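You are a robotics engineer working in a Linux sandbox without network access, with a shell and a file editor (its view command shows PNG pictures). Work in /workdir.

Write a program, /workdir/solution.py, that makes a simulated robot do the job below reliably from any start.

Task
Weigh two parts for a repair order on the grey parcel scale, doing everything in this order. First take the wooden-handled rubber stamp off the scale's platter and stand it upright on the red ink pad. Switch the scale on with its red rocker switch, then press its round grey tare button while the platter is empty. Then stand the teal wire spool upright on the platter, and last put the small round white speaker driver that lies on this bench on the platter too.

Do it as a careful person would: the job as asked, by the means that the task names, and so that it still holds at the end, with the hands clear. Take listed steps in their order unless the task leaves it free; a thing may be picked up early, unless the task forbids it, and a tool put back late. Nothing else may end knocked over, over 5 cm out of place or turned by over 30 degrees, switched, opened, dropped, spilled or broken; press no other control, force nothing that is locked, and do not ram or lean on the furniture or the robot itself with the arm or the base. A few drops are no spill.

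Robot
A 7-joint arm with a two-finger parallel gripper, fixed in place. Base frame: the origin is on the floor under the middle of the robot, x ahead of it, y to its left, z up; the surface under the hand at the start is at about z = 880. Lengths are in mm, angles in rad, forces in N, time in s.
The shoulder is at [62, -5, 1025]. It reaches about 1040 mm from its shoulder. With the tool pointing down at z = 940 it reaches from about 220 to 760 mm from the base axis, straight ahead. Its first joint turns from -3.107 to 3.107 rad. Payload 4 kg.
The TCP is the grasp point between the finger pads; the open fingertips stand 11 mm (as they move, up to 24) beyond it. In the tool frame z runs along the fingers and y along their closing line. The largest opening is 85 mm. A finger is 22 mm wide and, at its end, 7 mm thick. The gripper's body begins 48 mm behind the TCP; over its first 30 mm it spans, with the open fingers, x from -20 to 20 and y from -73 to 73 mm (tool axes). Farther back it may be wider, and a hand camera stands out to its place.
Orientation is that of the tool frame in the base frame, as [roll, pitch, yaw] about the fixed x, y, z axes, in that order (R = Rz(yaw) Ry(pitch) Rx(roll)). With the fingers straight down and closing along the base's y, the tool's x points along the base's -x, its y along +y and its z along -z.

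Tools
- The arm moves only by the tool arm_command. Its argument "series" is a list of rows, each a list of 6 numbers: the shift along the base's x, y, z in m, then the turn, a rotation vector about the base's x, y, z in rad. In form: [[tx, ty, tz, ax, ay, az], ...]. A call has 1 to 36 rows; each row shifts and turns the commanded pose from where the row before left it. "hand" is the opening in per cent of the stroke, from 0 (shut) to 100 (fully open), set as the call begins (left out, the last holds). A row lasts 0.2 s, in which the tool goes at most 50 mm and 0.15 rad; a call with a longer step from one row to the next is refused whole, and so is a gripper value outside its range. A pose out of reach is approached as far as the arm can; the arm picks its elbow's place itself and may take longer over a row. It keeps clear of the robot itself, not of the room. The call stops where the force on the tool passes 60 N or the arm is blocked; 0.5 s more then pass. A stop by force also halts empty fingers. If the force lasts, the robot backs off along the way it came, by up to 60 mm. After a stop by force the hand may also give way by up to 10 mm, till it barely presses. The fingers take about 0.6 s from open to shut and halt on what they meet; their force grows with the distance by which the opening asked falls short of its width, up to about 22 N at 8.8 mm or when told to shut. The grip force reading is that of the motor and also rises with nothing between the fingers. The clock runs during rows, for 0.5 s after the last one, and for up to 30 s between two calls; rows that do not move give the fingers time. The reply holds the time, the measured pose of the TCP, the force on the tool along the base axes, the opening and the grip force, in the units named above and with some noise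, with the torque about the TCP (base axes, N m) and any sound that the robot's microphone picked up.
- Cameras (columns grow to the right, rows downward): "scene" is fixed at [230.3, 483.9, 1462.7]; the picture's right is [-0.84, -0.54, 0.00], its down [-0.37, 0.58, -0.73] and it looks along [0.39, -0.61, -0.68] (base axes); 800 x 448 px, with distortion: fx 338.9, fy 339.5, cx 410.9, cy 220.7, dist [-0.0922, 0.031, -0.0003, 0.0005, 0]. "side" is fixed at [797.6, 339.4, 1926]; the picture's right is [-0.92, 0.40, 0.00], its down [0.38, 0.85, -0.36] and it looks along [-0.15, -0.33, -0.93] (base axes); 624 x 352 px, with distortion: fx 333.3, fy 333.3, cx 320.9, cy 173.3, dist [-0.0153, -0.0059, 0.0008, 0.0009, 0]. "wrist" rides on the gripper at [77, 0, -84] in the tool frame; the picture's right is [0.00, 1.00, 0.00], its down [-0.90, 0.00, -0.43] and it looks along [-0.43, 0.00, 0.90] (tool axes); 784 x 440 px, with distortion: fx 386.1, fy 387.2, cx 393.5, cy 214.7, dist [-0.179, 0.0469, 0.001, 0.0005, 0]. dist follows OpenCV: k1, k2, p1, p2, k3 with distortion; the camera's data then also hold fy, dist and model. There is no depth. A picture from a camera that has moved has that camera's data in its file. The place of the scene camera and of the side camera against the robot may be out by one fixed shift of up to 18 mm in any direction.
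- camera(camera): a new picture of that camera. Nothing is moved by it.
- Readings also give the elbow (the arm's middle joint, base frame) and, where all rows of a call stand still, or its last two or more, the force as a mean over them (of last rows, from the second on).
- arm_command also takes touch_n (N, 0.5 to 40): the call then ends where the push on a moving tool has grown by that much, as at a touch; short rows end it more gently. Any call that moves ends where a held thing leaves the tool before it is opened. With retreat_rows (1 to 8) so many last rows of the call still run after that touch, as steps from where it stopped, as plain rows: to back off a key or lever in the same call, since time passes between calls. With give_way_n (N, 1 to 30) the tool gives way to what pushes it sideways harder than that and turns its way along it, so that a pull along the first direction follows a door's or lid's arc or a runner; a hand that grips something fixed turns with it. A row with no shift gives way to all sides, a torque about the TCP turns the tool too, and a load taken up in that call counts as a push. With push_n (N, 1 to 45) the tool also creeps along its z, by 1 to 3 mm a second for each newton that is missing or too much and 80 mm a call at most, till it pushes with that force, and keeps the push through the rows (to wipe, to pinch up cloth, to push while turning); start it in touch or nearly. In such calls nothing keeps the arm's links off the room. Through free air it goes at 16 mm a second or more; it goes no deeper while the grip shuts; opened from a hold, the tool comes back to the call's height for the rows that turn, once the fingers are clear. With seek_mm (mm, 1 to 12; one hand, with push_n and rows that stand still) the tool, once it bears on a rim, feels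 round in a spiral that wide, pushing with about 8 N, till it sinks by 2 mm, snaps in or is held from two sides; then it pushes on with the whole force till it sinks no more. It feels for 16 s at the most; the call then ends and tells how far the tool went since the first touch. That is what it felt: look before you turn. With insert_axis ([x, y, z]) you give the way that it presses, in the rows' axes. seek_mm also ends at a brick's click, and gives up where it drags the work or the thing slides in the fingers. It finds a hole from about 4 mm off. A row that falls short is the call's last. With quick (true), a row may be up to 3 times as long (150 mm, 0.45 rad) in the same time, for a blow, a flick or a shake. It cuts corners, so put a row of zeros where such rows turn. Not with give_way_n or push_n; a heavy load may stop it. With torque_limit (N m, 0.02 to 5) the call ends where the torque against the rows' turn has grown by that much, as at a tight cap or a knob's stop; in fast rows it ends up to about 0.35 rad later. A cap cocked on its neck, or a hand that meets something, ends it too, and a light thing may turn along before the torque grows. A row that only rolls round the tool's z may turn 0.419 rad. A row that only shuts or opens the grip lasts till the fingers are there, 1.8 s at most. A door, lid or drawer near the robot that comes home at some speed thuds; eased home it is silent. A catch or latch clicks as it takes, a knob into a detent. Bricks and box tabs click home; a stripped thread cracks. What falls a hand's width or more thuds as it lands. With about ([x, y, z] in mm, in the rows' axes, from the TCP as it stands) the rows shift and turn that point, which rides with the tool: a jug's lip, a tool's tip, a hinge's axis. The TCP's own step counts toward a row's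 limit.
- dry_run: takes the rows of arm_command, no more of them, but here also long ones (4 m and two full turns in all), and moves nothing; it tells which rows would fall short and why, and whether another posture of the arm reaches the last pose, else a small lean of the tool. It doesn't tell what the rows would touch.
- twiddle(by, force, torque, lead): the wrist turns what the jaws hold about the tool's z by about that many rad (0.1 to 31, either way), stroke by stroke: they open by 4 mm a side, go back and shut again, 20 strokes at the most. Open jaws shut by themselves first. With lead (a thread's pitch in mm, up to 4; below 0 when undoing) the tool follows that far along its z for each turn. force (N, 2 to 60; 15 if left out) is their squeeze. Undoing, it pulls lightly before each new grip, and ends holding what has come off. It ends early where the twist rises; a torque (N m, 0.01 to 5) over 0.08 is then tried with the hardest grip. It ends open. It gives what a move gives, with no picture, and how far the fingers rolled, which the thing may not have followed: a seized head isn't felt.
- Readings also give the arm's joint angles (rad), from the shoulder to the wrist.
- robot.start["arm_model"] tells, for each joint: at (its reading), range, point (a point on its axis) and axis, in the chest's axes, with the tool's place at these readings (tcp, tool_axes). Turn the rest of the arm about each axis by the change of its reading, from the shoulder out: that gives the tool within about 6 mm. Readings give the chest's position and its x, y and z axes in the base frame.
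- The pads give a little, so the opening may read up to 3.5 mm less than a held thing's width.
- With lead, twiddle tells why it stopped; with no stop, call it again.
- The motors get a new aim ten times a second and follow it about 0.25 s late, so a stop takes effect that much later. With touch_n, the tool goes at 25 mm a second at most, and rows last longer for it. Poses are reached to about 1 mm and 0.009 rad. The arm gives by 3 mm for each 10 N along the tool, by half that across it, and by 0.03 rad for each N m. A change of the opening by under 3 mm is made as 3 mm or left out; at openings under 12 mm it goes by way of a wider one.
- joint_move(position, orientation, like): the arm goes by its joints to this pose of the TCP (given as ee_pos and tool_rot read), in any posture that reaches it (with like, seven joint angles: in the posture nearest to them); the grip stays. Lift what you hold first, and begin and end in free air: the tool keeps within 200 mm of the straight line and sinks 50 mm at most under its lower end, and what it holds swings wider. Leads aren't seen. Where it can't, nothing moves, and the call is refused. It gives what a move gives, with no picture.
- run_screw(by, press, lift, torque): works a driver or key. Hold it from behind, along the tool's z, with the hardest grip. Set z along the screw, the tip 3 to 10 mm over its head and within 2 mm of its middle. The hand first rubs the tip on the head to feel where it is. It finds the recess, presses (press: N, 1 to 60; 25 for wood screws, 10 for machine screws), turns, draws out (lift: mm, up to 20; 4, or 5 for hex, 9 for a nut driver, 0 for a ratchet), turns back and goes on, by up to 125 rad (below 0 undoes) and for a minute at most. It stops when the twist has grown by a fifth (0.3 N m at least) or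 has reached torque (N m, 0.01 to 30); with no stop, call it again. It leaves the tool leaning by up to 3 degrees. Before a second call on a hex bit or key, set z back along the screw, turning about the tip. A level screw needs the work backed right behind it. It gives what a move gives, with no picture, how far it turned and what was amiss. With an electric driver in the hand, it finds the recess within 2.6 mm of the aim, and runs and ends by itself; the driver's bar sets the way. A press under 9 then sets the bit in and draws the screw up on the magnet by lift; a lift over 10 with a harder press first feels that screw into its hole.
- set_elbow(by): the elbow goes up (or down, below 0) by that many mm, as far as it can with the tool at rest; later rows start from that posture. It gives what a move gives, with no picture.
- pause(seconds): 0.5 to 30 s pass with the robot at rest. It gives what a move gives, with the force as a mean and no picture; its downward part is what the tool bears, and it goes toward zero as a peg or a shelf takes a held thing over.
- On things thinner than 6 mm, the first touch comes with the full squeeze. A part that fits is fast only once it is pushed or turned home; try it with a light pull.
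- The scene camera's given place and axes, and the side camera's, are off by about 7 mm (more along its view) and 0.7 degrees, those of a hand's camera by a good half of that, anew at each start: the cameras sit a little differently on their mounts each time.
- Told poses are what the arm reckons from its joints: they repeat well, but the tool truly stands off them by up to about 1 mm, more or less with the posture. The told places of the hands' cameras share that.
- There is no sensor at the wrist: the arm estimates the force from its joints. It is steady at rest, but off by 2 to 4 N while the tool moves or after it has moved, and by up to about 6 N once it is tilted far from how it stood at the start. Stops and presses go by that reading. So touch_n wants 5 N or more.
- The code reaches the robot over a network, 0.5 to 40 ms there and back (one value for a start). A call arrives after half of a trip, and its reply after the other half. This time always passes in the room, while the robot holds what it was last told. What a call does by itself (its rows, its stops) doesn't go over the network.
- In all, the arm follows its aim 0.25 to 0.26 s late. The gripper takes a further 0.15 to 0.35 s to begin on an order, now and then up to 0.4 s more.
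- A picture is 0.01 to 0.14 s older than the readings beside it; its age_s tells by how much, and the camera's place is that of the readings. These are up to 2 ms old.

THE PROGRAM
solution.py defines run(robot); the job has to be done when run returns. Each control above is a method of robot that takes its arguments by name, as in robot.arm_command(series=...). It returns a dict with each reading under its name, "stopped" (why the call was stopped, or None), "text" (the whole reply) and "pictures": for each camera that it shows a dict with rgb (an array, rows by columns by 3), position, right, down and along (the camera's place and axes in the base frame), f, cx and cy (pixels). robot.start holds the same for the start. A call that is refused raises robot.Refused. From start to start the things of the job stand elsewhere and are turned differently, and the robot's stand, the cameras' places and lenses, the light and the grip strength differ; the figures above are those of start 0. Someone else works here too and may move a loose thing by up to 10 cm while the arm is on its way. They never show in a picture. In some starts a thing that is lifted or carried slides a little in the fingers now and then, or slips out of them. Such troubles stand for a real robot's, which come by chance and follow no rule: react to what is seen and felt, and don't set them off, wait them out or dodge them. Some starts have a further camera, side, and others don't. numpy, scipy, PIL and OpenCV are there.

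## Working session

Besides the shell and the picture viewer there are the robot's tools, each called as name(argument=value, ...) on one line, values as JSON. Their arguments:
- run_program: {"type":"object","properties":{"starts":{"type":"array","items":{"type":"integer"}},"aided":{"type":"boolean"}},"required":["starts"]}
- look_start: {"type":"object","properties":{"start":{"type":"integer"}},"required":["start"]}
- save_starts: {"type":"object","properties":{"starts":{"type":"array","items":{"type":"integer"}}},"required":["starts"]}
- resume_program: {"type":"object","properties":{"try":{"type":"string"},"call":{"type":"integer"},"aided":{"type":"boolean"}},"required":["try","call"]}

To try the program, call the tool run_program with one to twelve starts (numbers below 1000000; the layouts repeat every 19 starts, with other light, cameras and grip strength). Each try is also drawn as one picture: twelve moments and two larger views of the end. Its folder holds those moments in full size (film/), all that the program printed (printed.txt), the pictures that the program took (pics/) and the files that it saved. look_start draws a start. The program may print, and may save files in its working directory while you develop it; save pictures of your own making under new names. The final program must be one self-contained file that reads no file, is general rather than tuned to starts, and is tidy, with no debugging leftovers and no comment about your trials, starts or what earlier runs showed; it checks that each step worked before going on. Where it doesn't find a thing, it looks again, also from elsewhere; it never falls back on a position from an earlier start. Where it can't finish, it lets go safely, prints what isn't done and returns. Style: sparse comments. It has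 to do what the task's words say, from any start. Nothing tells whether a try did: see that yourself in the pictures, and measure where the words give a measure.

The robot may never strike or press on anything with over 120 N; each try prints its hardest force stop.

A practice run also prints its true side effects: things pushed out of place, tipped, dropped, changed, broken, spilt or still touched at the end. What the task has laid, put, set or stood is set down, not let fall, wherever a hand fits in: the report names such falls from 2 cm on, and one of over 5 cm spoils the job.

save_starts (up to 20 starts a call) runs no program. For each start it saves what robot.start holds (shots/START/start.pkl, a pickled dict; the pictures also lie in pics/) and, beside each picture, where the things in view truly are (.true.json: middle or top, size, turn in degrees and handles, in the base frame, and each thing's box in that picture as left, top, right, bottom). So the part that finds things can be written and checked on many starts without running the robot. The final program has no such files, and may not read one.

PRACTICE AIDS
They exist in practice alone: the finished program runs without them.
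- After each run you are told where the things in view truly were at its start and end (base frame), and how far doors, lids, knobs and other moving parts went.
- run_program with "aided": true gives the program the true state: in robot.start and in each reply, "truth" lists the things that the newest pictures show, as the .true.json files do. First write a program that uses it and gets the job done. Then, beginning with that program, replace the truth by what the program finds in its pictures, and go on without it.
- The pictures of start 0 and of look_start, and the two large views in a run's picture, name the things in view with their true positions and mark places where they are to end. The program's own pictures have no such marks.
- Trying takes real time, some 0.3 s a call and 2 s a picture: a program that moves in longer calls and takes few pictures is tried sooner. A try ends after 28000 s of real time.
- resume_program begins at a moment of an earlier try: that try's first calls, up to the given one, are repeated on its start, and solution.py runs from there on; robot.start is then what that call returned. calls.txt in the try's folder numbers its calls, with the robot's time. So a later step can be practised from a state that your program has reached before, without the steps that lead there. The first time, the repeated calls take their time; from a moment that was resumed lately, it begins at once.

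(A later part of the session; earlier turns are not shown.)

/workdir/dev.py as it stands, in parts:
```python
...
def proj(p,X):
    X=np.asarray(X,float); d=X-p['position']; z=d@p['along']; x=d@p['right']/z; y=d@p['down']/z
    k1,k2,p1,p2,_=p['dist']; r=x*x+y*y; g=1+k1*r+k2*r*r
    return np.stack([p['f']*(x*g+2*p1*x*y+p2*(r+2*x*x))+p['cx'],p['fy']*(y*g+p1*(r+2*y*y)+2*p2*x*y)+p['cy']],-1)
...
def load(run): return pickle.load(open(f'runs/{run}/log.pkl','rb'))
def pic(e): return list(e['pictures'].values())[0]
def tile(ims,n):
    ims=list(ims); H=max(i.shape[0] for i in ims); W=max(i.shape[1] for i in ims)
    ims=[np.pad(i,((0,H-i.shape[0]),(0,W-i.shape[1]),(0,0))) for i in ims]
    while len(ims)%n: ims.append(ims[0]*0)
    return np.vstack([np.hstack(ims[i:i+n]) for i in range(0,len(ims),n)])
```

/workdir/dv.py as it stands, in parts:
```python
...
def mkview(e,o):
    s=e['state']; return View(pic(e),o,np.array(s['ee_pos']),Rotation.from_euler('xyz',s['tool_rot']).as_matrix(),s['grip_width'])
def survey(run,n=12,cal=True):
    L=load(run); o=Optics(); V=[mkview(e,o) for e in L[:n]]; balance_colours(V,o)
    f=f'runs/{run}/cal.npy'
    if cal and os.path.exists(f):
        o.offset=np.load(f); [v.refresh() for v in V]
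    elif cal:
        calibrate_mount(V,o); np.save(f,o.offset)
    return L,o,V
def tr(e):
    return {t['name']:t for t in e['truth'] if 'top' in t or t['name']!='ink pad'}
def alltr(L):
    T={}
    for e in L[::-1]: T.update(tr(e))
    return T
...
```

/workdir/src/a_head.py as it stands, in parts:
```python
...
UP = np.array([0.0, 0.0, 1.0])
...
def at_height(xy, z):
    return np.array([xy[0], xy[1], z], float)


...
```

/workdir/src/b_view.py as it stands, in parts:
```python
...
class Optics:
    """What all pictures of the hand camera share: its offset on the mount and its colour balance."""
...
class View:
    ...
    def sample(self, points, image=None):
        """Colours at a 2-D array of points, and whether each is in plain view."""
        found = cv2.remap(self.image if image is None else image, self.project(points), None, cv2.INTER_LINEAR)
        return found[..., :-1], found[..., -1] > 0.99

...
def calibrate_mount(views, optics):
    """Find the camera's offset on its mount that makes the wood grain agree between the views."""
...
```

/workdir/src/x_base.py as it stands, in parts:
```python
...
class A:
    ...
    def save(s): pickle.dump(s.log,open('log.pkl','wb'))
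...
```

```bash
cd /workdir && cat src/x_aided.py; cat dv.py; cat dev.py; cat lg.py
```

```text
import pickle
SURVEY=[(b,540,1310,0,0.95) for b in (0.8,0.55,0.3,0.05,-0.2,-0.45)]+[(b,480,1220,s,0.5) for b,s in zip((-0.45,-0.2,0.05,0.3,0.55,0.8),(0.7,-0.6,0.7,-0.7,0.6,-0.7))]
def run(robot):
    arm=Arm(robot); log=[]; T={}; out=open('out.txt','w')
    def P(*a): print(*a,file=out,flush=True)
    def upd(r):
        for t in r.get('truth',[]):
            if 'top' in t or t['name']!='ink pad': T[t['name']]=t
    cmd=arm.command
    def command(rows,**o):
        r=cmd(rows,**o); s=arm.state
        extra={k:s[k] for k in s if k not in('truth','text','pictures','ee_pos','stopped','joint angles','force','grip_width','grip_force','time_s','tool_rot','torque','elbow','chest position','chest axes',"joints allow a turn about the tool's z of",'mean force') and not k.startswith('stopped')}
        P('  ',s['time_s'],len(rows),o,arm.pose.round(2).tolist(),'q3 %.2f'%s['joint angles'][2],'F',s['force'],'w',s['grip_width'],s['grip_force'],(s['stopped'] or '')[:70],extra); return r
    arm.command=command
    def shot(tag):
        r=robot.camera(camera='wrist'); upd(r); log.append(dict(r,tag=tag,state={k:v for k,v in arm.state.items() if k not in('truth','pictures')}))
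    upd(robot.start)
    try:
        arm.reposture(arm.from_polar((0.3,440,1260,0,0.7)))
        for k in SURVEY:
            arm.follow(arm.curve([arm.to_polar(arm.pose),k],38)); shot('survey')
        def C(n): return np.array(T[n].get('centre',T[n].get('top')),float)
        def solids(skip=()):
            o=at_height(C('blister sealer lever')[:2]+[-21,141],0)
            S=[solid(o,0,(-40,220),(-200,30),(880,930)),solid(o,0,(-5,210),(-120,-50),(930,1175)),solid(o,0,(-15,75),(-140,-30),(930,1005)),solid(o,0,(-30,80),(-160,-122),(1070,1295)),
               solid(o,0,(10,270),(185,365),(880,1035)),solid(o,0,(-55,20),(215,345),(880,920))]
            p=C('parcel scale platter'); S.append(solid(at_height(p,0),0,(-205,135),(-140,140),(880,930)))
            f=at_height(C('open gift carton left flap'),0); S.append(solid(f,0,(-78,78),(-170,-18),(880,1000))); S.append(solid(f,0,(-78,78),(-170,25),(1000,1056)))
            S.append(solid(at_height(C('ink pad'),0),np.radians(T['ink pad']['yaw']),(-55,55),(-36,108),(880,896)))
            for n,r in(('rubber stamp',33),('teal wire spool',30),('small 4 ohm driver',36)):
                if n not in skip: S.append(solid(at_height(C(n),0),0,(-r,r),(-r,r),T[n]['foot_top_z'],r))
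            return S
        def grid(p,tilts): 
            return np.array([[*p,arm.bearing(p)+s,t] for s in np.arange(-2,2.01,0.125) for t in tilts])
        def pref(g): return 0.05*wrap(g[:,3]-arm.bearing(g))**2+0.6*(g[:,4]-0.25)**2
        def transfer(n,h,sink,w,wopen,goal,gyaw,rad):
            for attempt in range(4):
                t=T[n]; p=at_height(C(n),t['foot_top_z'][0]+h); S=solids([n])
                if t['tilt']>10: P('LYING',t); return False
                g=backed(grid(p,np.arange(0,0.8,0.05)),-sink)
                cost=pref(g)+np.max([arm.strain(backed(g,d,r),wopen,S) for d,r in((0,0),(55,0),(110,0),(0,20),(50,20))],0)
                best=None
                for turn in ([None] if gyaw is None else [gyaw()-np.radians(t['yaw'])+k*np.pi for k in range(-3,4)]):
                    for sw in (np.arange(-1.5,1.6,0.25) if turn is None else [0]):
                        q=g.copy(); q[:,:3]=goal()+[0,0,h]; q[:,3]=arm.bearing(goal())+sw if turn is None else g[:,3]+turn; q=backed(q,-sink)
                        c=cost+pref(q)+np.max([arm.strain(backed(q,d,r),wopen,S) for d,r in((0,0),(55,0),(110,0),(0,30),(40,30))],0)
                        i=c.argmin()
                        if best is None or c[i]<best[0]: best=c[i],g[i],q[i]
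                c,g,q=best; P(n,'plan',round(c,2),g.round(2),q.round(2)); g0=goal()
                if c>1000: raise Trouble('plan')
                if abs(arm.width-wopen)>4: arm.grip(wopen)
                arm.travel(backed(g,110),solids()); shot(n+' hover')
                if np.linalg.norm(C(n)[:2]-p[:2])>3: P('MOVED',n,p,C(n)); continue
                arm.line(backed(g,55)); shot(n+' near')
                if np.linalg.norm(C(n)[:2]-p[:2])>3: P('MOVED late',n,p,C(n)); arm.line(backed(g,110)); continue
                arm.line(g,5,touch_n=8); shot(n+' at'); arm.grip(0)
                ok=arm.follow([backed(g,0,7),backed(g,0,20),backed(g,17,20),backed(g,34,20),backed(g,50,20)]); shot(n+' lifted'); P('held',T[n])
                low=facing(*g[3:]).T@(at_height(p,t['foot_top_z'][0]+rad*0.6)-g[:3])
                if ok and arm.width>w-8: ok=arm.travel(backed(q,40,30),S,[np.r_[low,rad,5,25]]); shot(n+' carried'); P('held',T[n])
                if not ok or arm.width<w-8:
                    P('LOST',arm.state['text']); arm.grip(wopen); shot(n+' lost'); P(T[n]); arm.line(backed(arm.pose,60)); shot(n+' lost'); P(T[n]); continue
                if np.linalg.norm(goal()-g0)>3: P('GOAL MOVED',g0,goal()); q[:3]+=goal()-g0; arm.line(backed(q,40,30))
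                arm.line(backed(q,0,30)); shot(n+' over'); arm.line(backed(q,0,-8),3,touch_n=6); P('touch dz',(arm.position-q[:3]).round(1))
                arm.grip(wopen); arm.line(backed(arm.pose,110)); shot(n+' placed'); P(T[n]); return True
        def press(n):
            p=np.array(T[n]['handles'][0],float); S=solids(); g=backed(grid(p,np.arange(0,0.31,0.1)),24.5)
            c=0.3*wrap(g[:,3])**2+2*g[:,4]**2+np.max([arm.strain(backed(g,d),0,S) for d in (15,60,110)],0); g=g[c.argmin()]; P(n,c.min(),g.round(2))
            if arm.width>3: arm.grip(0)
            arm.travel(backed(g,90),S); shot(n+' hover'); arm.line(backed(g,12)); arm.line(backed(g,-10),2,touch_n=8); arm.line(backed(g,90)); shot(n+' after')
        if not transfer('rubber stamp',62,0,31,62,lambda:C('ink pad'),lambda:np.radians(T['ink pad']['yaw']),33): return
        press('parcel scale power switch'); press('parcel scale tare button')
        if not transfer('teal wire spool',54,8,58,85,lambda:C('parcel scale platter')+[-50,-55,0],None,34): return
        transfer('small 4 ohm driver',33,2,71,85,lambda:C('parcel scale platter')+[-55,60,0],None,36)
        arm.travel(arm.from_polar((arm.bearing(C('parcel scale platter'))+0.15,480,1200,0,0.6)),solids()); shot('final')
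    except Exception as e:
        import traceback; P(traceback.format_exc()); print('EXC',e)
    finally:
        pickle.dump(log,open('log.pkl','wb'))
import pickle,sys,time,glob,numpy as np,cv2,os
from dev import load,pic,tile
from scipy.spatial.transform import Rotation
S={}
exec(''.join(open(f).read() for f in sorted(glob.glob('src/[a-w]_*.py'))),S)
globals().update({k:v for k,v in S.items() if not k.startswith('__')})
def mkview(e,o):
    s=e['state']; return View(pic(e),o,np.array(s['ee_pos']),Rotation.from_euler('xyz',s['tool_rot']).as_matrix(),s['grip_width'])
def survey(run,n=12,cal=True):
    L=load(run); o=Optics(); V=[mkview(e,o) for e in L[:n]]; balance_colours(V,o)
    f=f'runs/{run}/cal.npy'
    if cal and os.path.exists(f):
        o.offset=np.load(f); [v.refresh() for v in V]
    elif cal:
        calibrate_mount(V,o); np.save(f,o.offset)
    return L,o,V
def tr(e):
    return {t['name']:t for t in e['truth'] if 'top' in t or t['name']!='ink pad'}
def alltr(L):
    T={}
    for e in L[::-1]: T.update(tr(e))
    return T
def show(rgb): return np.clip(rgb[::-1,::-1,::-1],0,255).astype(np.uint8).copy()
np.set_printoptions(precision=2,suppress=True,linewidth=170)
import pickle,cv2,numpy as np
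def proj(p,X):
    X=np.asarray(X,float); d=X-p['position']; z=d@p['along']; x=d@p['right']/z; y=d@p['down']/z
    k1,k2,p1,p2,_=p['dist']; r=x*x+y*y; g=1+k1*r+k2*r*r
    return np.stack([p['f']*(x*g+2*p1*x*y+p2*(r+2*x*x))+p['cx'],p['fy']*(y*g+p1*(r+2*y*y)+2*p2*x*y)+p['cy']],-1)
def ortho(p,x0,x1,y0,y1,z,s=2,grid=50):
    xs=np.arange(x1,x0,-1/s); ys=np.arange(y1,y0,-1/s)
    X=np.stack(np.broadcast_arrays(xs[:,None],ys[None],z),-1); u=proj(p,X).astype(np.float32)
    im=cv2.remap(p['rgb'][...,::-1].copy(),u[...,0],u[...,1],cv2.INTER_CUBIC)
    if grid:
        o=im.copy()
        for x in range(int(np.ceil(x0/grid))*grid,int(x1),grid):
            r=int((x1-x)*s); cv2.line(o,(0,r),(9999,r),(255,255,0),1); cv2.putText(im,str(x),(0,r-2),0,0.4,(0,255,255),1); cv2.putText(o,str(x),(0,r-2),0,0.4,(0,255,255),1)
        for y in range(int(np.ceil(y0/grid))*grid,int(y1),grid):
            c=int((y1-y)*s); cv2.line(o,(c,0),(c,9999),(255,255,0),1); cv2.putText(im,str(y),(c+2,12),0,0.4,(0,255,255),1); cv2.putText(o,str(y),(c+2,12),0,0.4,(0,255,255),1)
        im=cv2.addWeighted(im,0.6,o,0.4,0)
    return im
def box(im,p,b,col=(0,255,0),s=1):
    c=[[b[0][i],b[1][j],b[2][k]] for i in(0,1) for j in(0,1) for k in(0,1)]
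    for i in range(8):
        for j in range(i):
            if bin(i^j).count('1')==1:
                X=np.linspace(c[i],c[j],10)
                if ((X-p['position'])@p['along']).min()>20: cv2.polylines(im,[((proj(p,X)+.5)*s).astype(np.int32)],False,col,1)
def load(run): return pickle.load(open(f'runs/{run}/log.pkl','rb'))
def pic(e): return list(e['pictures'].values())[0]
def tile(ims,n):
    ims=list(ims); H=max(i.shape[0] for i in ims); W=max(i.shape[1] for i in ims)
    ims=[np.pad(i,((0,H-i.shape[0]),(0,W-i.shape[1]),(0,0))) for i in ims]
    while len(ims)%n: ims.append(ims[0]*0)
    return np.vstack([np.hstack(ims[i:i+n]) for i in range(0,len(ims),n)])
import sys,pickle,cv2,numpy as np
# usage: lg.py run H idx...
L=pickle.load(open(f'runs/{sys.argv[1]}/log.pkl','rb')); H=int(sys.argv[2]); ims=[]
for a in sys.argv[3:]:
    i,_,b=a.partition(':'); im=list(L[int(i)]['pictures'].values())[0]['rgb'][...,::-1]
    if b:
        x0,y0,x1,y1=map(int,b.split(',')); im=im[y0:y1,x0:x1]
    s=H/im.shape[0]; im=cv2.resize(im,None,fx=s,fy=s,interpolation=cv2.INTER_CUBIC if s>1 else cv2.INTER_AREA)[:H].copy()
    cv2.putText(im,i,(5,20),0,0.7,(0,255,255),2); ims.append(im)
rows=[];cur=[];w=0
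for im in ims:
    if w+im.shape[1]>1700 and cur: rows.append(np.hstack(cur));cur=[];w=0
    cur.append(im);w+=im.shape[1]
rows.append(np.hstack(cur)); W=max(r.shape[1] for r in rows)
cv2.imwrite('v/a.png',np.vstack([np.pad(r,((0,0),(0,W-r.shape[1]),(0,0))) for r in rows]))
```

```bash
cd /workdir && for s in 20 31 33; do echo == $s; grep -n -B4 -A7 "^LOST" runs/006_start$s/out.txt | cut -c1-330 | grep -v "^[0-9]*-\(elbow\|chest\|joint\|torque\|tool_rot\)" | head -60; python3 -c "
from dev import *
L=load('006_start$s'); print([(i,e['tag']) for i,e in enumerate(L) if 'lost' in e['tag']])"; done
```

```text
== 20
44-   86.9 12 {'touch_n': 8} [503.5, 174.2, 925.8, 0.87, 0.25] q3 0.08 F [1.5, -2.1, -0.7] w 84.8 0.0  {}
45-   88.6 3 {'hand': 0.0} [504.4, 174.1, 926.7, 0.87, 0.25] q3 0.08 F [3.5, 1.0, 3.5] w 60.0 41.1  {}
46-   90.5 5 {} [496.6, 164.8, 994.5, 0.87, 0.25] q3 0.09 F [1.5, -0.3, -0.8] w 10.0 2.4 stopped in row 5: the held thing left the tool; the commanded pose is  {}
47-held {'name': 'teal wire spool', 'centre': [513.0, 153.0, 907.0], 'size': [60.0, 58.0, 55.0], 'yaw': -169.0, 'tilt': 0, 'foot_top_z': [880.0, 935.0]}
48:LOST time_s: 90.5
49-ee_pos: [496.6, 164.8, 994.5]
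51-force: [1.5, -0.3, -0.8]
53-grip_width: 10.0
54-grip_force: 2.4
[(27, 'teal wire spool lost'), (28, 'teal wire spool lost')]
== 31
46-   93.6 5 {} [423.5, 259.9, 988.5, 1.28, 0.6] q3 -0.22 F [-2.0, 0.1, -2.1] w 59.6 33.2  {}
47-held {'name': 'teal wire spool', 'centre': [422.0, 257.0, 968.0], 'size': [60.0, 58.0, 55.0], 'yaw': 90.0, 'tilt': 1, 'foot_top_z': [940.0, 996.0]}
48-   95.4 36 {} [458.2, 235.4, 1040.4, 1.1, 0.6] q3 -0.16 F [-3.1, 0.8, 0.4] w 37.2 2.7 stopped in row 6: the held thing left the tool; the commanded pose is  {}
49-held {'name': 'teal wire spool', 'centre': [420.0, 292.0, 907.0], 'size': [60.0, 58.0, 55.0], 'yaw': 107.0, 'tilt': 0, 'foot_top_z': [880.0, 935.0]}
50:LOST time_s: 95.4
51-ee_pos: [458.2, 235.4, 1040.4]
53-force: [-3.1, 0.8, 0.4]
55-grip_width: 37.2
56-grip_force: 2.7
--
70-   105.1 12 {'touch_n': 8} [421.7, 296.0, 927.7, 1.31, 0.61] q3 -0.30 F [0.1, 0.7, 1.5] w 85.2 0.1  {}
71-   106.8 3 {'hand': 0.0} [421.6, 296.4, 927.9, 1.31, 0.61] q3 -0.30 F [-0.3, 0.9, 3.9] w 59.2 33.7  {}
72-   108.5 5 {} [413.9, 269.1, 987.7, 1.31, 0.6] q3 -0.21 F [-1.1, 0.0, 0.9] w 0.0 26.2 stopped in row 5: the held thing left the tool; the commanded pose is  {}
73-held {'name': 'teal wire spool', 'centre': [425.0, 276.0, 907.0], 'size': [60.0, 58.0, 55.0], 'yaw': 101.0, 'tilt': 0, 'foot_top_z': [880.0, 935.0]}
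74:LOST time_s: 108.5
75-ee_pos: [413.9, 269.1, 987.7]
77-force: [-1.1, 0.0, 0.9]
79-grip_width: 0.0
80-grip_force: 26.2
[(28, 'teal wire spool lost'), (29, 'teal wire spool lost'), (34, 'teal wire spool lost'), (35, 'teal wire spool lost')]
== 33
61-   117.6 5 {} [663.7, 432.9, 977.7, 0.62, 0.3] q3 0.05 F [0.6, -1.3, -2.1] w 71.6 35.9  {}
62-held {'name': 'small 4 ohm driver', 'centre': [664.0, 433.0, 964.0], 'size': [72.0, 72.0, 35.0], 'yaw': 105.0, 'tilt': 1, 'foot_top_z': [946.0, 982.0]}
63-   119.2 29 {} [598.7, 387.0, 1030.0, 0.62, 0.3] q3 0.04 F [0.0, -1.1, 0.3] w 48.8 3.1 stopped in row 5: the held thing left the tool; the commanded pose is  {}
64-held {'name': 'small 4 ohm driver', 'centre': [661.0, 396.0, 905.0], 'size': [72.0, 72.0, 35.0], 'yaw': 117.0, 'tilt': 59, 'foot_top_z': [853.0, 957.0]}
65:LOST time_s: 119.2
66-ee_pos: [598.7, 387.0, 1030.0]
68-force: [0.0, -1.1, 0.3]
70-grip_width: 48.8
71-grip_force: 3.1
[(35, 'small 4 ohm driver lost'), (36, 'small 4 ohm driver lost')]
```

```bash
cd /workdir && python3 lg.py 006_start33 420 31 32 35 36 && cp v/a.png v/b.png && python3 lg.py 006_start31 310 12 13 14 15 16 17 18 19 20 21 22 23
```

```text
(no output)
```

View /workdir/v/b.png

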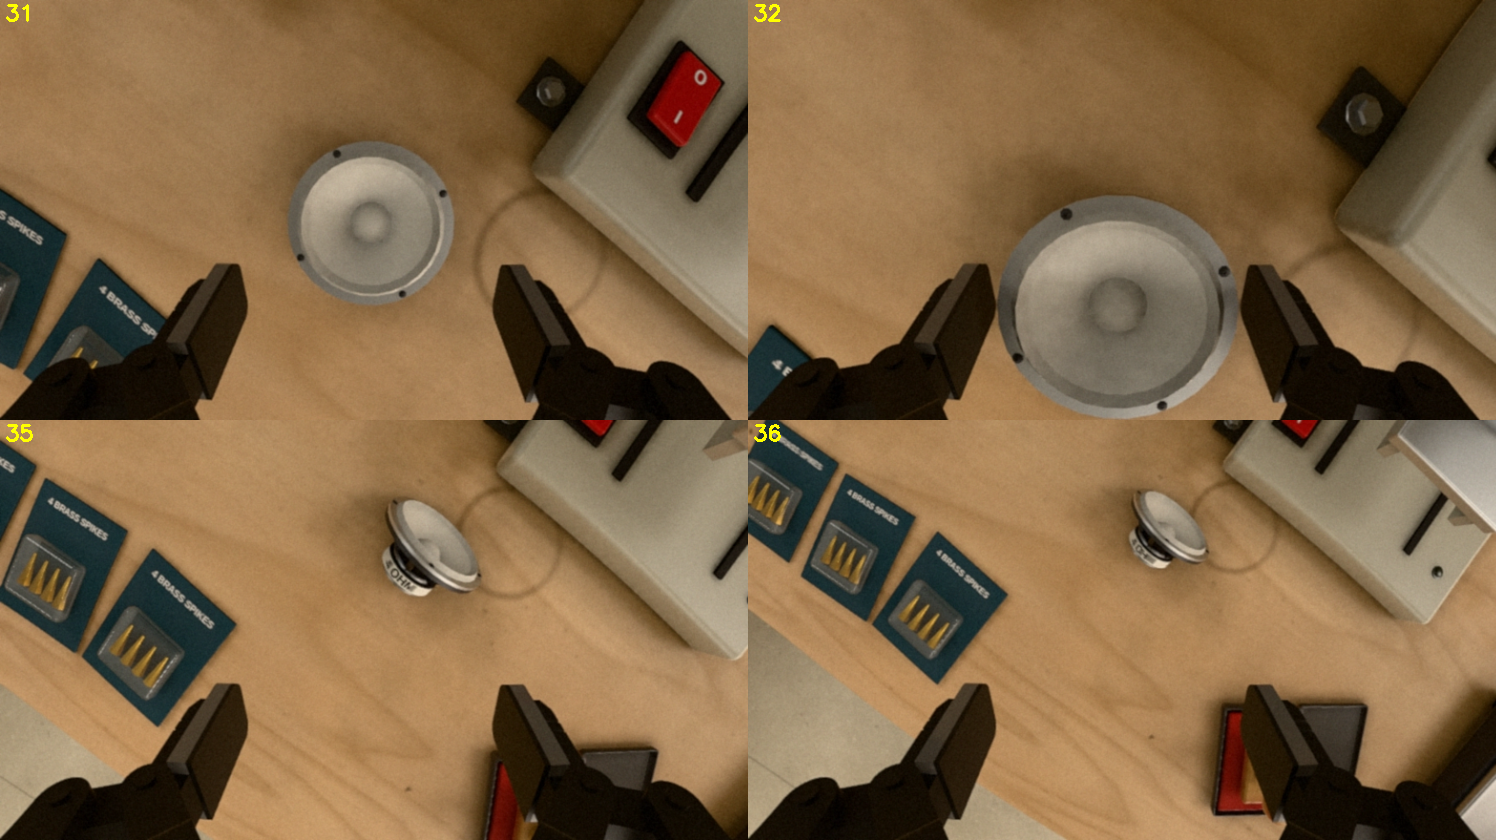

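View /workdir/v/a.png

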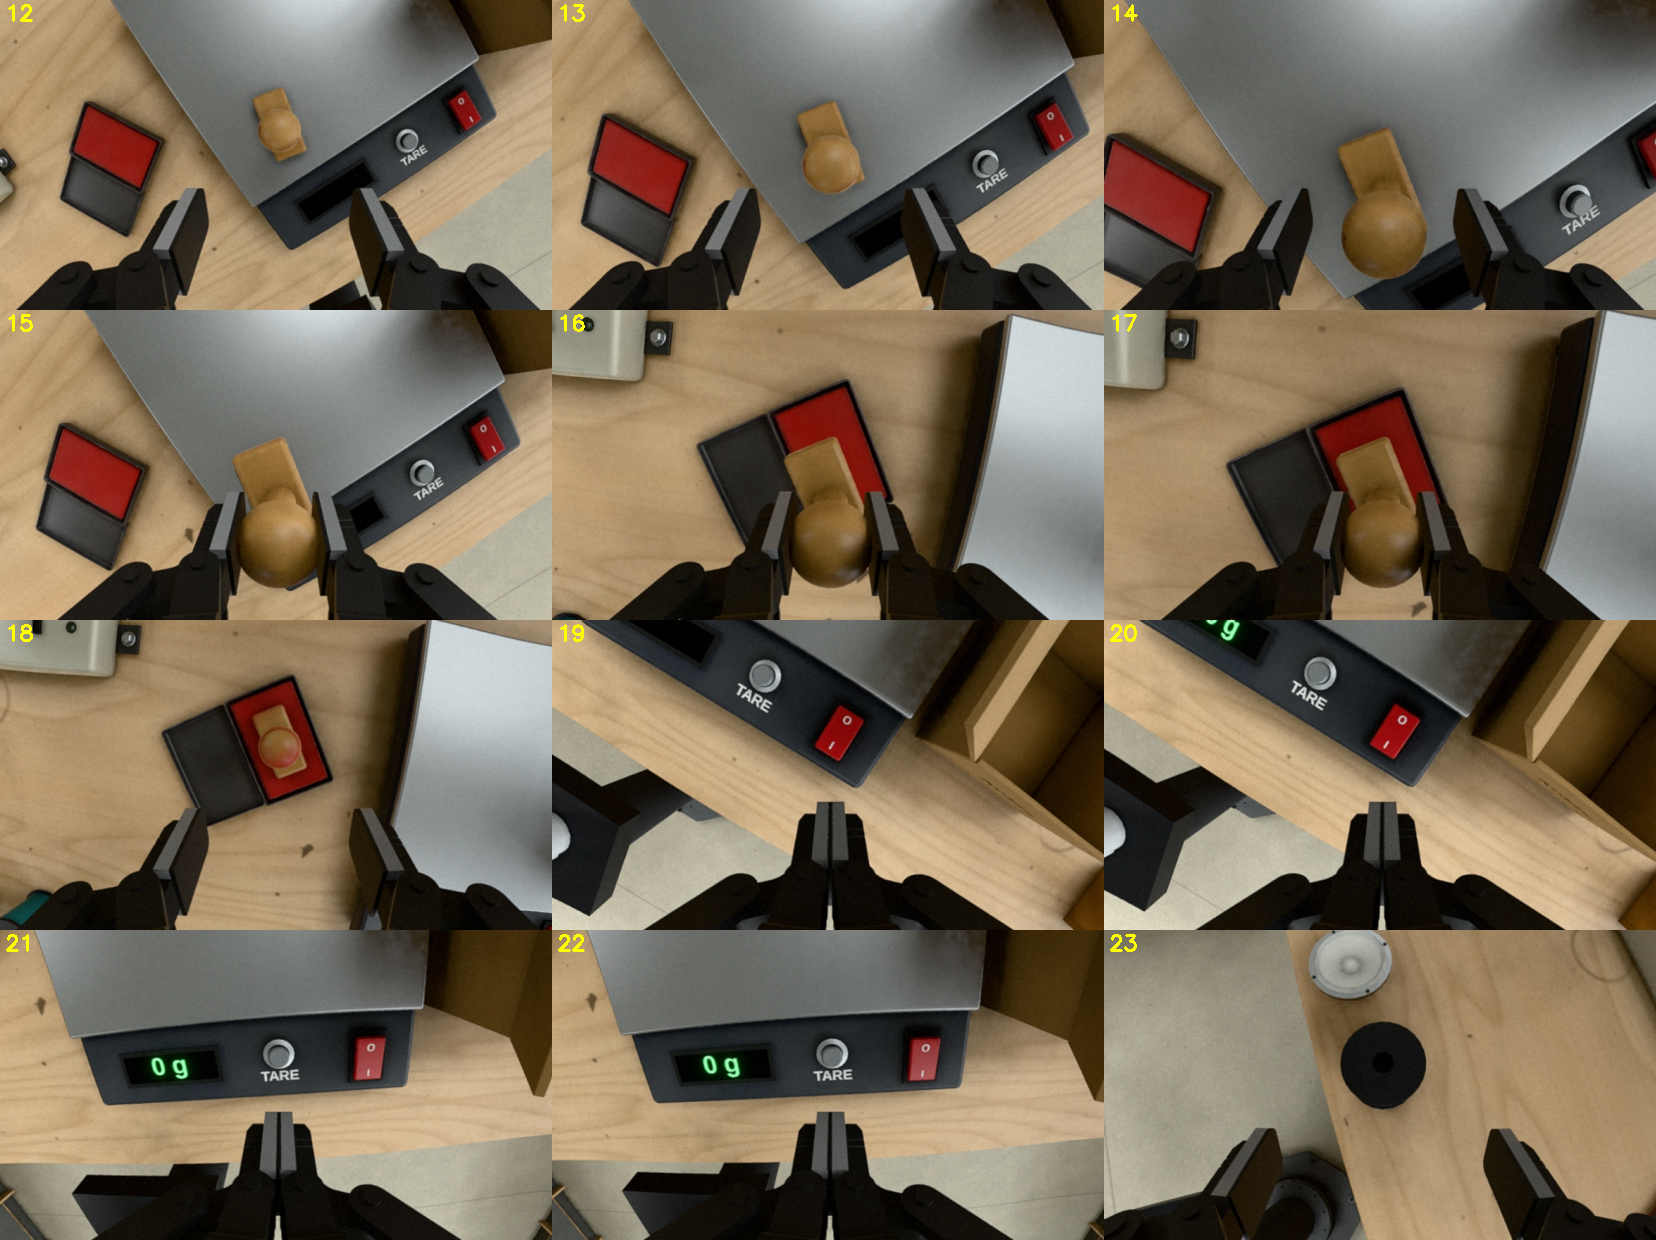

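```bash
cd /workdir && nproc && cat > t_col.py <<'E'
from dv import *
from multiprocessing import Pool
runs=[os.path.basename(r) for r in sorted(glob.glob('runs/00[56]_*'))]
def job(run):
    cv2.setNumThreads(1)
    t=time.time(); L,o,V=survey(run); a=o.offset.copy(); calibrate_mount(V,o); b=o.offset.copy(); calibrate_mount(V,o)
    np.save(f'runs/{run}/cal.npy',o.offset)
    k=np.array([1,1,1,1e3,1e3,1e3])
    return f'{run} {o.gains} {a*k} {b*k} {o.offset*k} {time.time()-t:.0f}'
with Pool(4) as p:
    for r in p.map(job,runs): print(r)
E
OMP_NUM_THREADS=1 python3 t_col.py; python3 -c "
from dv import *
L=load('006_start33'); T=alltr(L)
for n,t in T.items(): print({k:v for k,v in t.items() if k!='box'})"
```

```text
2
005_start10 [1.03 1.   0.93] [  7.78   0.33 -10.21  -0.46   3.19  13.26] [  7.85   0.89 -10.72   1.42   3.21  13.41] [  7.86   0.91 -10.74   1.49   3.21  13.41] 23
005_start13 [1.01 1.   0.89] [-0.06  0.73  3.69  3.29 -7.31  4.52] [ 0.16  0.49  3.87  2.68 -7.9   4.42] [ 0.16  0.48  3.88  2.65 -7.91  4.41] 24
005_start17 [1.1  1.   0.89] [ 3.04 -1.5   7.57  2.9   2.07  1.17] [ 3.03 -1.49  7.48  3.25  2.21  1.24] [ 3.03 -1.48  7.48  3.26  2.21  1.24] 24
005_start2 [1.03 1.   0.97] [-1.97  1.74 -1.74  0.92  3.78  0.9 ] [-1.97  1.76 -1.74  0.89  3.79  0.89] [-1.97  1.75 -1.74  0.89  3.79  0.89] 24
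006_start20 [1.03 1.   0.98] [ 3.11  1.13  3.45 -0.6  -6.19  2.18] [ 3.11  1.13  3.45 -0.61 -6.19  2.19] [ 3.11  1.13  3.45 -0.61 -6.19  2.19] 22
006_start22 [0.99 1.   0.93] [-1.18  1.54  4.28 -3.77 -0.74 -3.23] [-1.15  1.6   4.48 -4.33 -0.98 -3.33] [-1.15  1.6   4.49 -4.34 -0.99 -3.33] 21
006_start24 [1.04 1.   0.9 ] [ 3.96  2.47  3.13  0.34 -3.93 -4.94] [ 3.99  2.55  3.24  0.09 -4.07 -4.97] [ 3.99  2.56  3.25  0.09 -4.08 -4.97] 23
006_start28 [1.02 1.   0.95] [-0.54  1.48 -1.32 -4.45  6.   -3.43] [-0.54  1.54 -1.29 -4.48  5.99 -3.44] [-0.54  1.53 -1.29 -4.49  5.99 -3.44] 23
006_start31 [1.06 1.   0.94] [  1.22   2.88  11.2    4.2  -11.29  -0.71] [  1.26   2.9   11.29   3.9  -11.47  -0.76] [  1.26   2.9   11.29   3.9  -11.47  -0.76] 23
006_start33 [0.97 1.   1.04] [ 2.18  0.69  0.36 -5.05 -1.18 -2.14] [ 2.19  0.74  0.41 -5.22 -1.28 -2.16] [ 2.2   0.74  0.41 -5.23 -1.28 -2.16] 23
006_start34 [1.06 1.   0.88] [ 0.93 -0.29  5.02  2.68 -0.97  0.65] [ 0.93 -0.32  5.01  2.71 -0.98  0.65] [ 0.93 -0.32  5.01  2.71 -0.98  0.65] 22
006_start35 [1.02 1.   0.97] [-2.03  1.44 -1.75  2.15 -2.95  2.37] [-2.03  1.47 -1.75  2.17 -2.99  2.37] [-2.03  1.47 -1.75  2.17 -2.99  2.37] 21
{'name': 'rubber stamp', 'centre': [604.0, -215.0, 969.0], 'size': [62.0, 32.0, 78.0], 'yaw': 21.0, 'tilt': 0, 'foot_top_z': [930.0, 1008.0], 'handles': [[604.0, -215.0, 991.0]]}
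{'name': 'ink pad', 'top': [556.0, 205.0, 894.0], 'size': [96.0, 58.0], 'yaw': -146.0}
{'name': 'parcel scale power switch', 'centre': [458.0, -220.0, 926.0], 'handles': [[446.0, -220.0, 930.0]], 'moves': 'turns', 'axis': [0.0, -1.0, 0.0], 'pivot': [458.0, -220.0, 925.0], 'now': -7.0, 'shut_open': [-7.0, 7.0]}
{'name': 'parcel scale tare button', 'centre': [465.0, -150.0, 928.0], 'handles': [[465.0, -150.0, 931.0]], 'moves': 'slides', 'axis': [0.0, 0.0, -1.0], 'now': -0.0, 'shut_open': [0.0, 4.0]}
{'name': 'teal wire spool', 'centre': [437.0, 144.0, 907.0], 'size': [60.0, 58.0, 55.0], 'yaw': -82.0, 'tilt': 0, 'foot_top_z': [880.0, 935.0]}
{'name': 'parcel scale platter', 'top': [630.0, -120.0, 930.0], 'size': [270.0, 260.0], 'yaw': -90.0}
{'name': 'small 4 ohm driver', 'centre': [675.0, 441.0, 897.0], 'size': [72.0, 72.0, 35.0], 'yaw': 105.0, 'tilt': 0, 'foot_top_z': [880.0, 915.0]}
{'name': 'parcel scale', 'centre': [595.0, -120.0, 905.0], 'size': [280.0, 340.0, 50.0], 'yaw': -90.0, 'tilt': 0, 'foot_top_z': [880.0, 930.0]}
{'name': 'blister sealer lever', 'centre': [821.0, 224.0, 1196.0], 'handles': [[799.0, 224.0, 1254.0]], 'moves': 'turns', 'axis': [0.0, -1.0, 0.0], 'pivot': [860.0, 224.0, 1098.0], 'now': -0.0, 'shut_open': [0.0, 75.0]}
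{'name': 'open gift carton left flap', 'centre': [620.0, -404.0, 1022.0], 'handles': [[620.0, -389.0, 1044.0]], 'moves': 'turns', 'axis': [-1.0, 0.0, 0.0], 'pivot': [620.0, -425.0, 992.0], 'now': 125.0, 'shut_open': [0.0, 150.0]}
{'name': 'spike blister pack', 'centre': [500.0, 520.0, 888.0], 'size': [85.0, 110.0, 17.0], 'yaw': -96.0, 'tilt': 0, 'foot_top_z': [880.0, 897.0]}
{'name': 'blister sealer power switch', 'centre': [800.0, 365.0, 926.0], 'handles': [[788.0, 365.0, 930.0]], 'moves': 'turns', 'axis': [0.0, -1.0, 0.0], 'pivot': [800.0, 365.0, 925.0], 'now': -7.0, 'shut_open': [-7.0, 7.0]}
{'name': 'blister sealer ram', 'centre': [830.0, 280.0, 1028.0], 'moves': 'slides', 'axis': [0.0, 0.0, -1.0], 'now': -0.0, 'shut_open': [0.0, 52.0]}
{'name': 'tag printer power switch', 'centre': [860.0, 575.0, 1026.0], 'handles': [[848.0, 575.0, 1030.0]], 'moves': 'turns', 'axis': [0.0, -1.0, 0.0], 'pivot': [860.0, 575.0, 1025.0], 'now': -7.0, 'shut_open': [-7.0, 7.0]}
{'name': 'tag printer print button', 'centre': [860.0, 660.0, 1028.0], 'handles': [[860.0, 660.0, 1031.0]], 'moves': 'slides', 'axis': [0.0, 0.0, -1.0], 'now': -0.0, 'shut_open': [0.0, 4.0]}
{'name': 'tag printer', 'centre': [885.0, 620.0, 951.0], 'size': [170.0, 290.0, 142.0], 'yaw': -90.0, 'tilt': 0, 'foot_top_z': [880.0, 1022.0]}
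{'name': 'notebooks drawer', 'centre': [596.0, 530.0, 532.0], 'handles': [[377.0, 530.0, 603.0]], 'moves': 'slides', 'axis': [-1.0, 0.0, 0.0], 'now': 0.0, 'shut_open': [0.0, 384.0]}
{'name': 'open gift carton', 'centre': [620.0, -500.0, 935.0], 'size': [150.0, 150.0, 110.0], 'yaw': -90.0, 'tilt': 0, 'foot_top_z': [880.0, 990.0]}
{'name': 'index card', 'centre': [765.0, -430.0, 881.0], 'size': [127.0, 76.0, 2.0], 'yaw': -95.0, 'tilt': 0, 'foot_top_z': [880.0, 882.0]}
{'name': 'open gift carton right flap', 'centre': [620.0, -596.0, 1022.0], 'handles': [[620.0, -611.0, 1044.0]], 'moves': 'turns', 'axis': [1.0, 0.0, 0.0], 'pivot': [620.0, -575.0, 992.0], 'now': 125.0, 'shut_open': [0.0, 150.0]}
{'name': 'speaker carton', 'centre': [1050.0, -200.0, 942.0], 'size': [240.0, 130.0, 125.0], 'yaw': -88.0, 'tilt': 0, 'foot_top_z': [880.0, 1005.0]}
```

```bash
cd /workdir && python3 lg.py 006_start31 310 0 1 2 3 4 5 6 7 8 9 10 11
```

```text
(no output)
```

View /workdir/v/a.png

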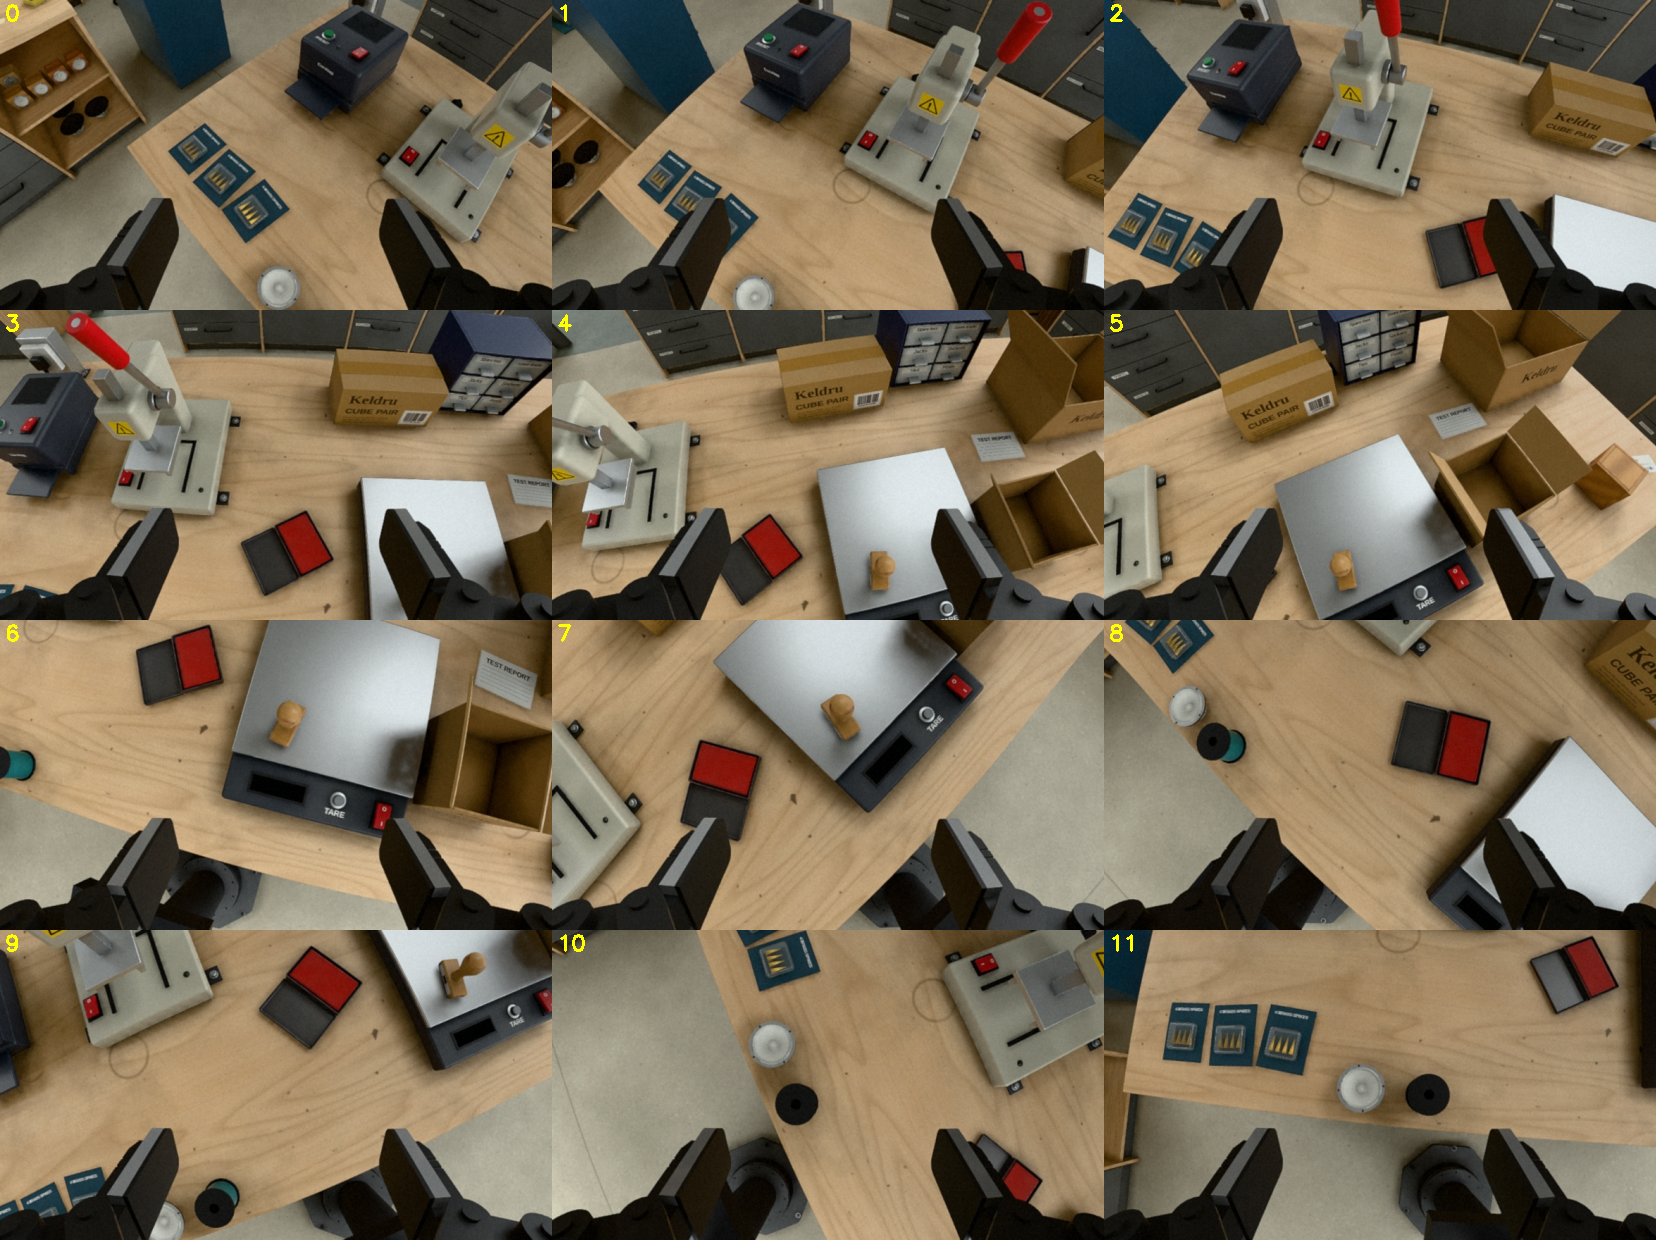

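```bash
cd /workdir && cat > t_side.py <<'E'
from dv import *
# vertical-plane rectification through the thing's axis, from the most oblique views
ims=[]
for name,K in (('rubber stamp',6),('teal wire spool',6),('small 4 ohm driver',6)):
    c=[]
    for run in [os.path.basename(r) for r in sorted(glob.glob('runs/00[56]_*'))]:
        L=load(run); o=Optics(); o.offset=np.load(f'runs/{run}/cal.npy')
        for i,e in enumerate(L):
            t=tr(e).get(name)
            if not t or t['tilt']>3 or 'lifted' in e['tag'] or 'carried' in e['tag'] or 'over' in e['tag'].split()[-1:]: continue
            p=pic(e); d=np.array(t['centre'])-p['position']; u=proj(p,t['centre'])
            if d@p['along']>0 and 60<u[0]<720 and 50<u[1]<230: c.append((np.hypot(*d[:2])/np.linalg.norm(d)**1.7,run,i))
    c.sort(reverse=True)
    for _,run,i in c[:K]:
        L=load(run); o=Optics(); o.offset=np.load(f'runs/{run}/cal.npy'); v=mkview(L[i],o); t=tr(L[i])[name]
        f=at_height(t['centre'],t['foot_top_z'][0]); d=f-v.position; s=np.cross(d,UP); s/=np.linalg.norm(s)
        a,z=np.meshgrid(np.arange(-45,45,1/3),np.arange(100,-35,-1/3)); im=v.sample(f+a[...,None]*s+z[...,None]*UP)[0][...,::-1]
        im=(255*(np.clip(im,0,255)/255)**0.7).astype(np.uint8).copy()
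        for k in range(-40,41,10): im[:,(k+45)*3][::6]=(0,255,255)
        for k in range(0,81,10): im[(100-k)*3][::6]=(0,255,255)
        cv2.putText(im,'%.0f deg yaw %.0f'%(np.degrees(np.arctan2(-d[2]-25,np.hypot(*d[:2]))),t['yaw']-np.degrees(np.arctan2(d[1],d[0]))),(3,15),0,0.5,(255,255,255),1); ims.append(im)
cv2.imwrite('v/a.png',tile(ims,6))
E
python3 t_side.py
```

```text
Traceback (most recent call last):
  File "/workdir/t_side.py", line 11, in <module>
    p=pic(e); d=np.array(t['centre'])-p['position']; u=proj(p,t['centre'])
                                                       ^^^^
NameError: name 'proj' is not defined
```

View /workdir/v/a.png

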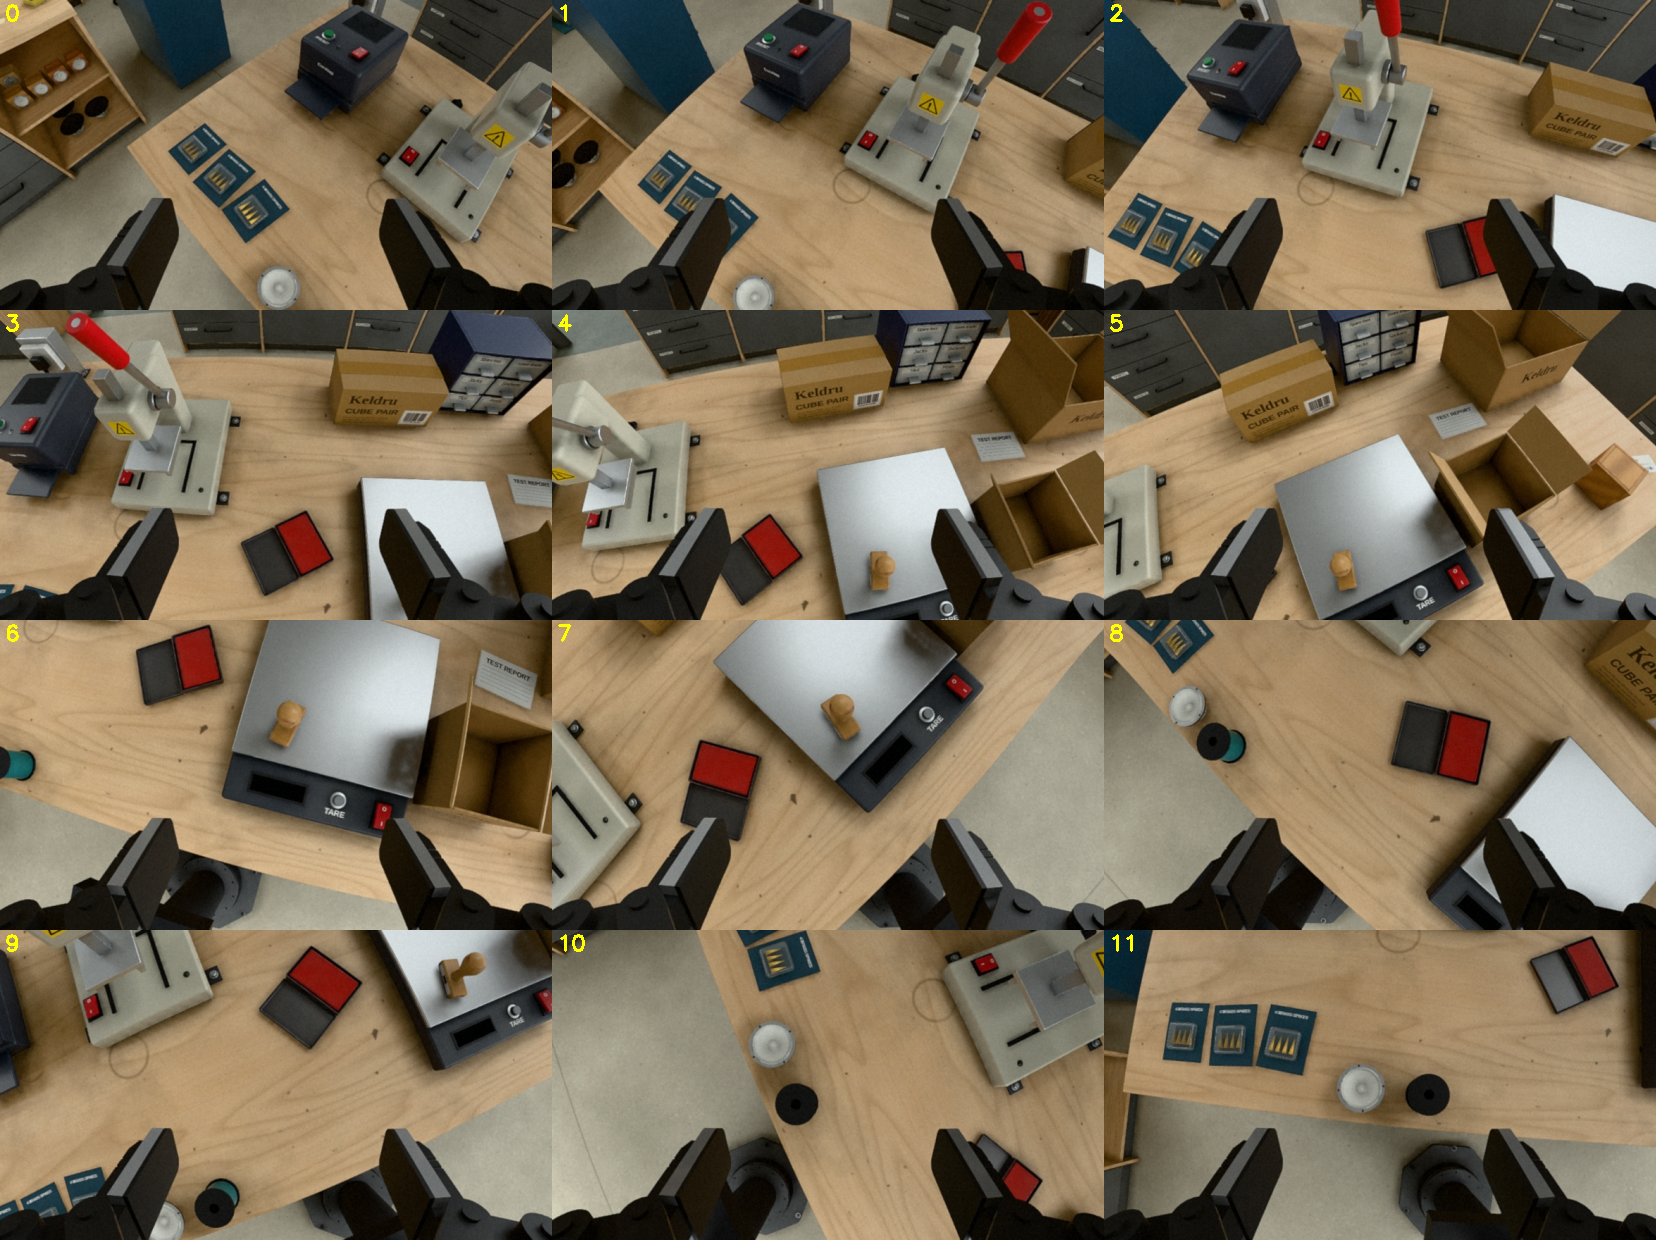

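```bash
cd /workdir && sed -i 's/from dev import load,pic,tile/from dev import load,pic,tile,proj/' dv.py && python3 t_side.py
```

```text
(no output)
```

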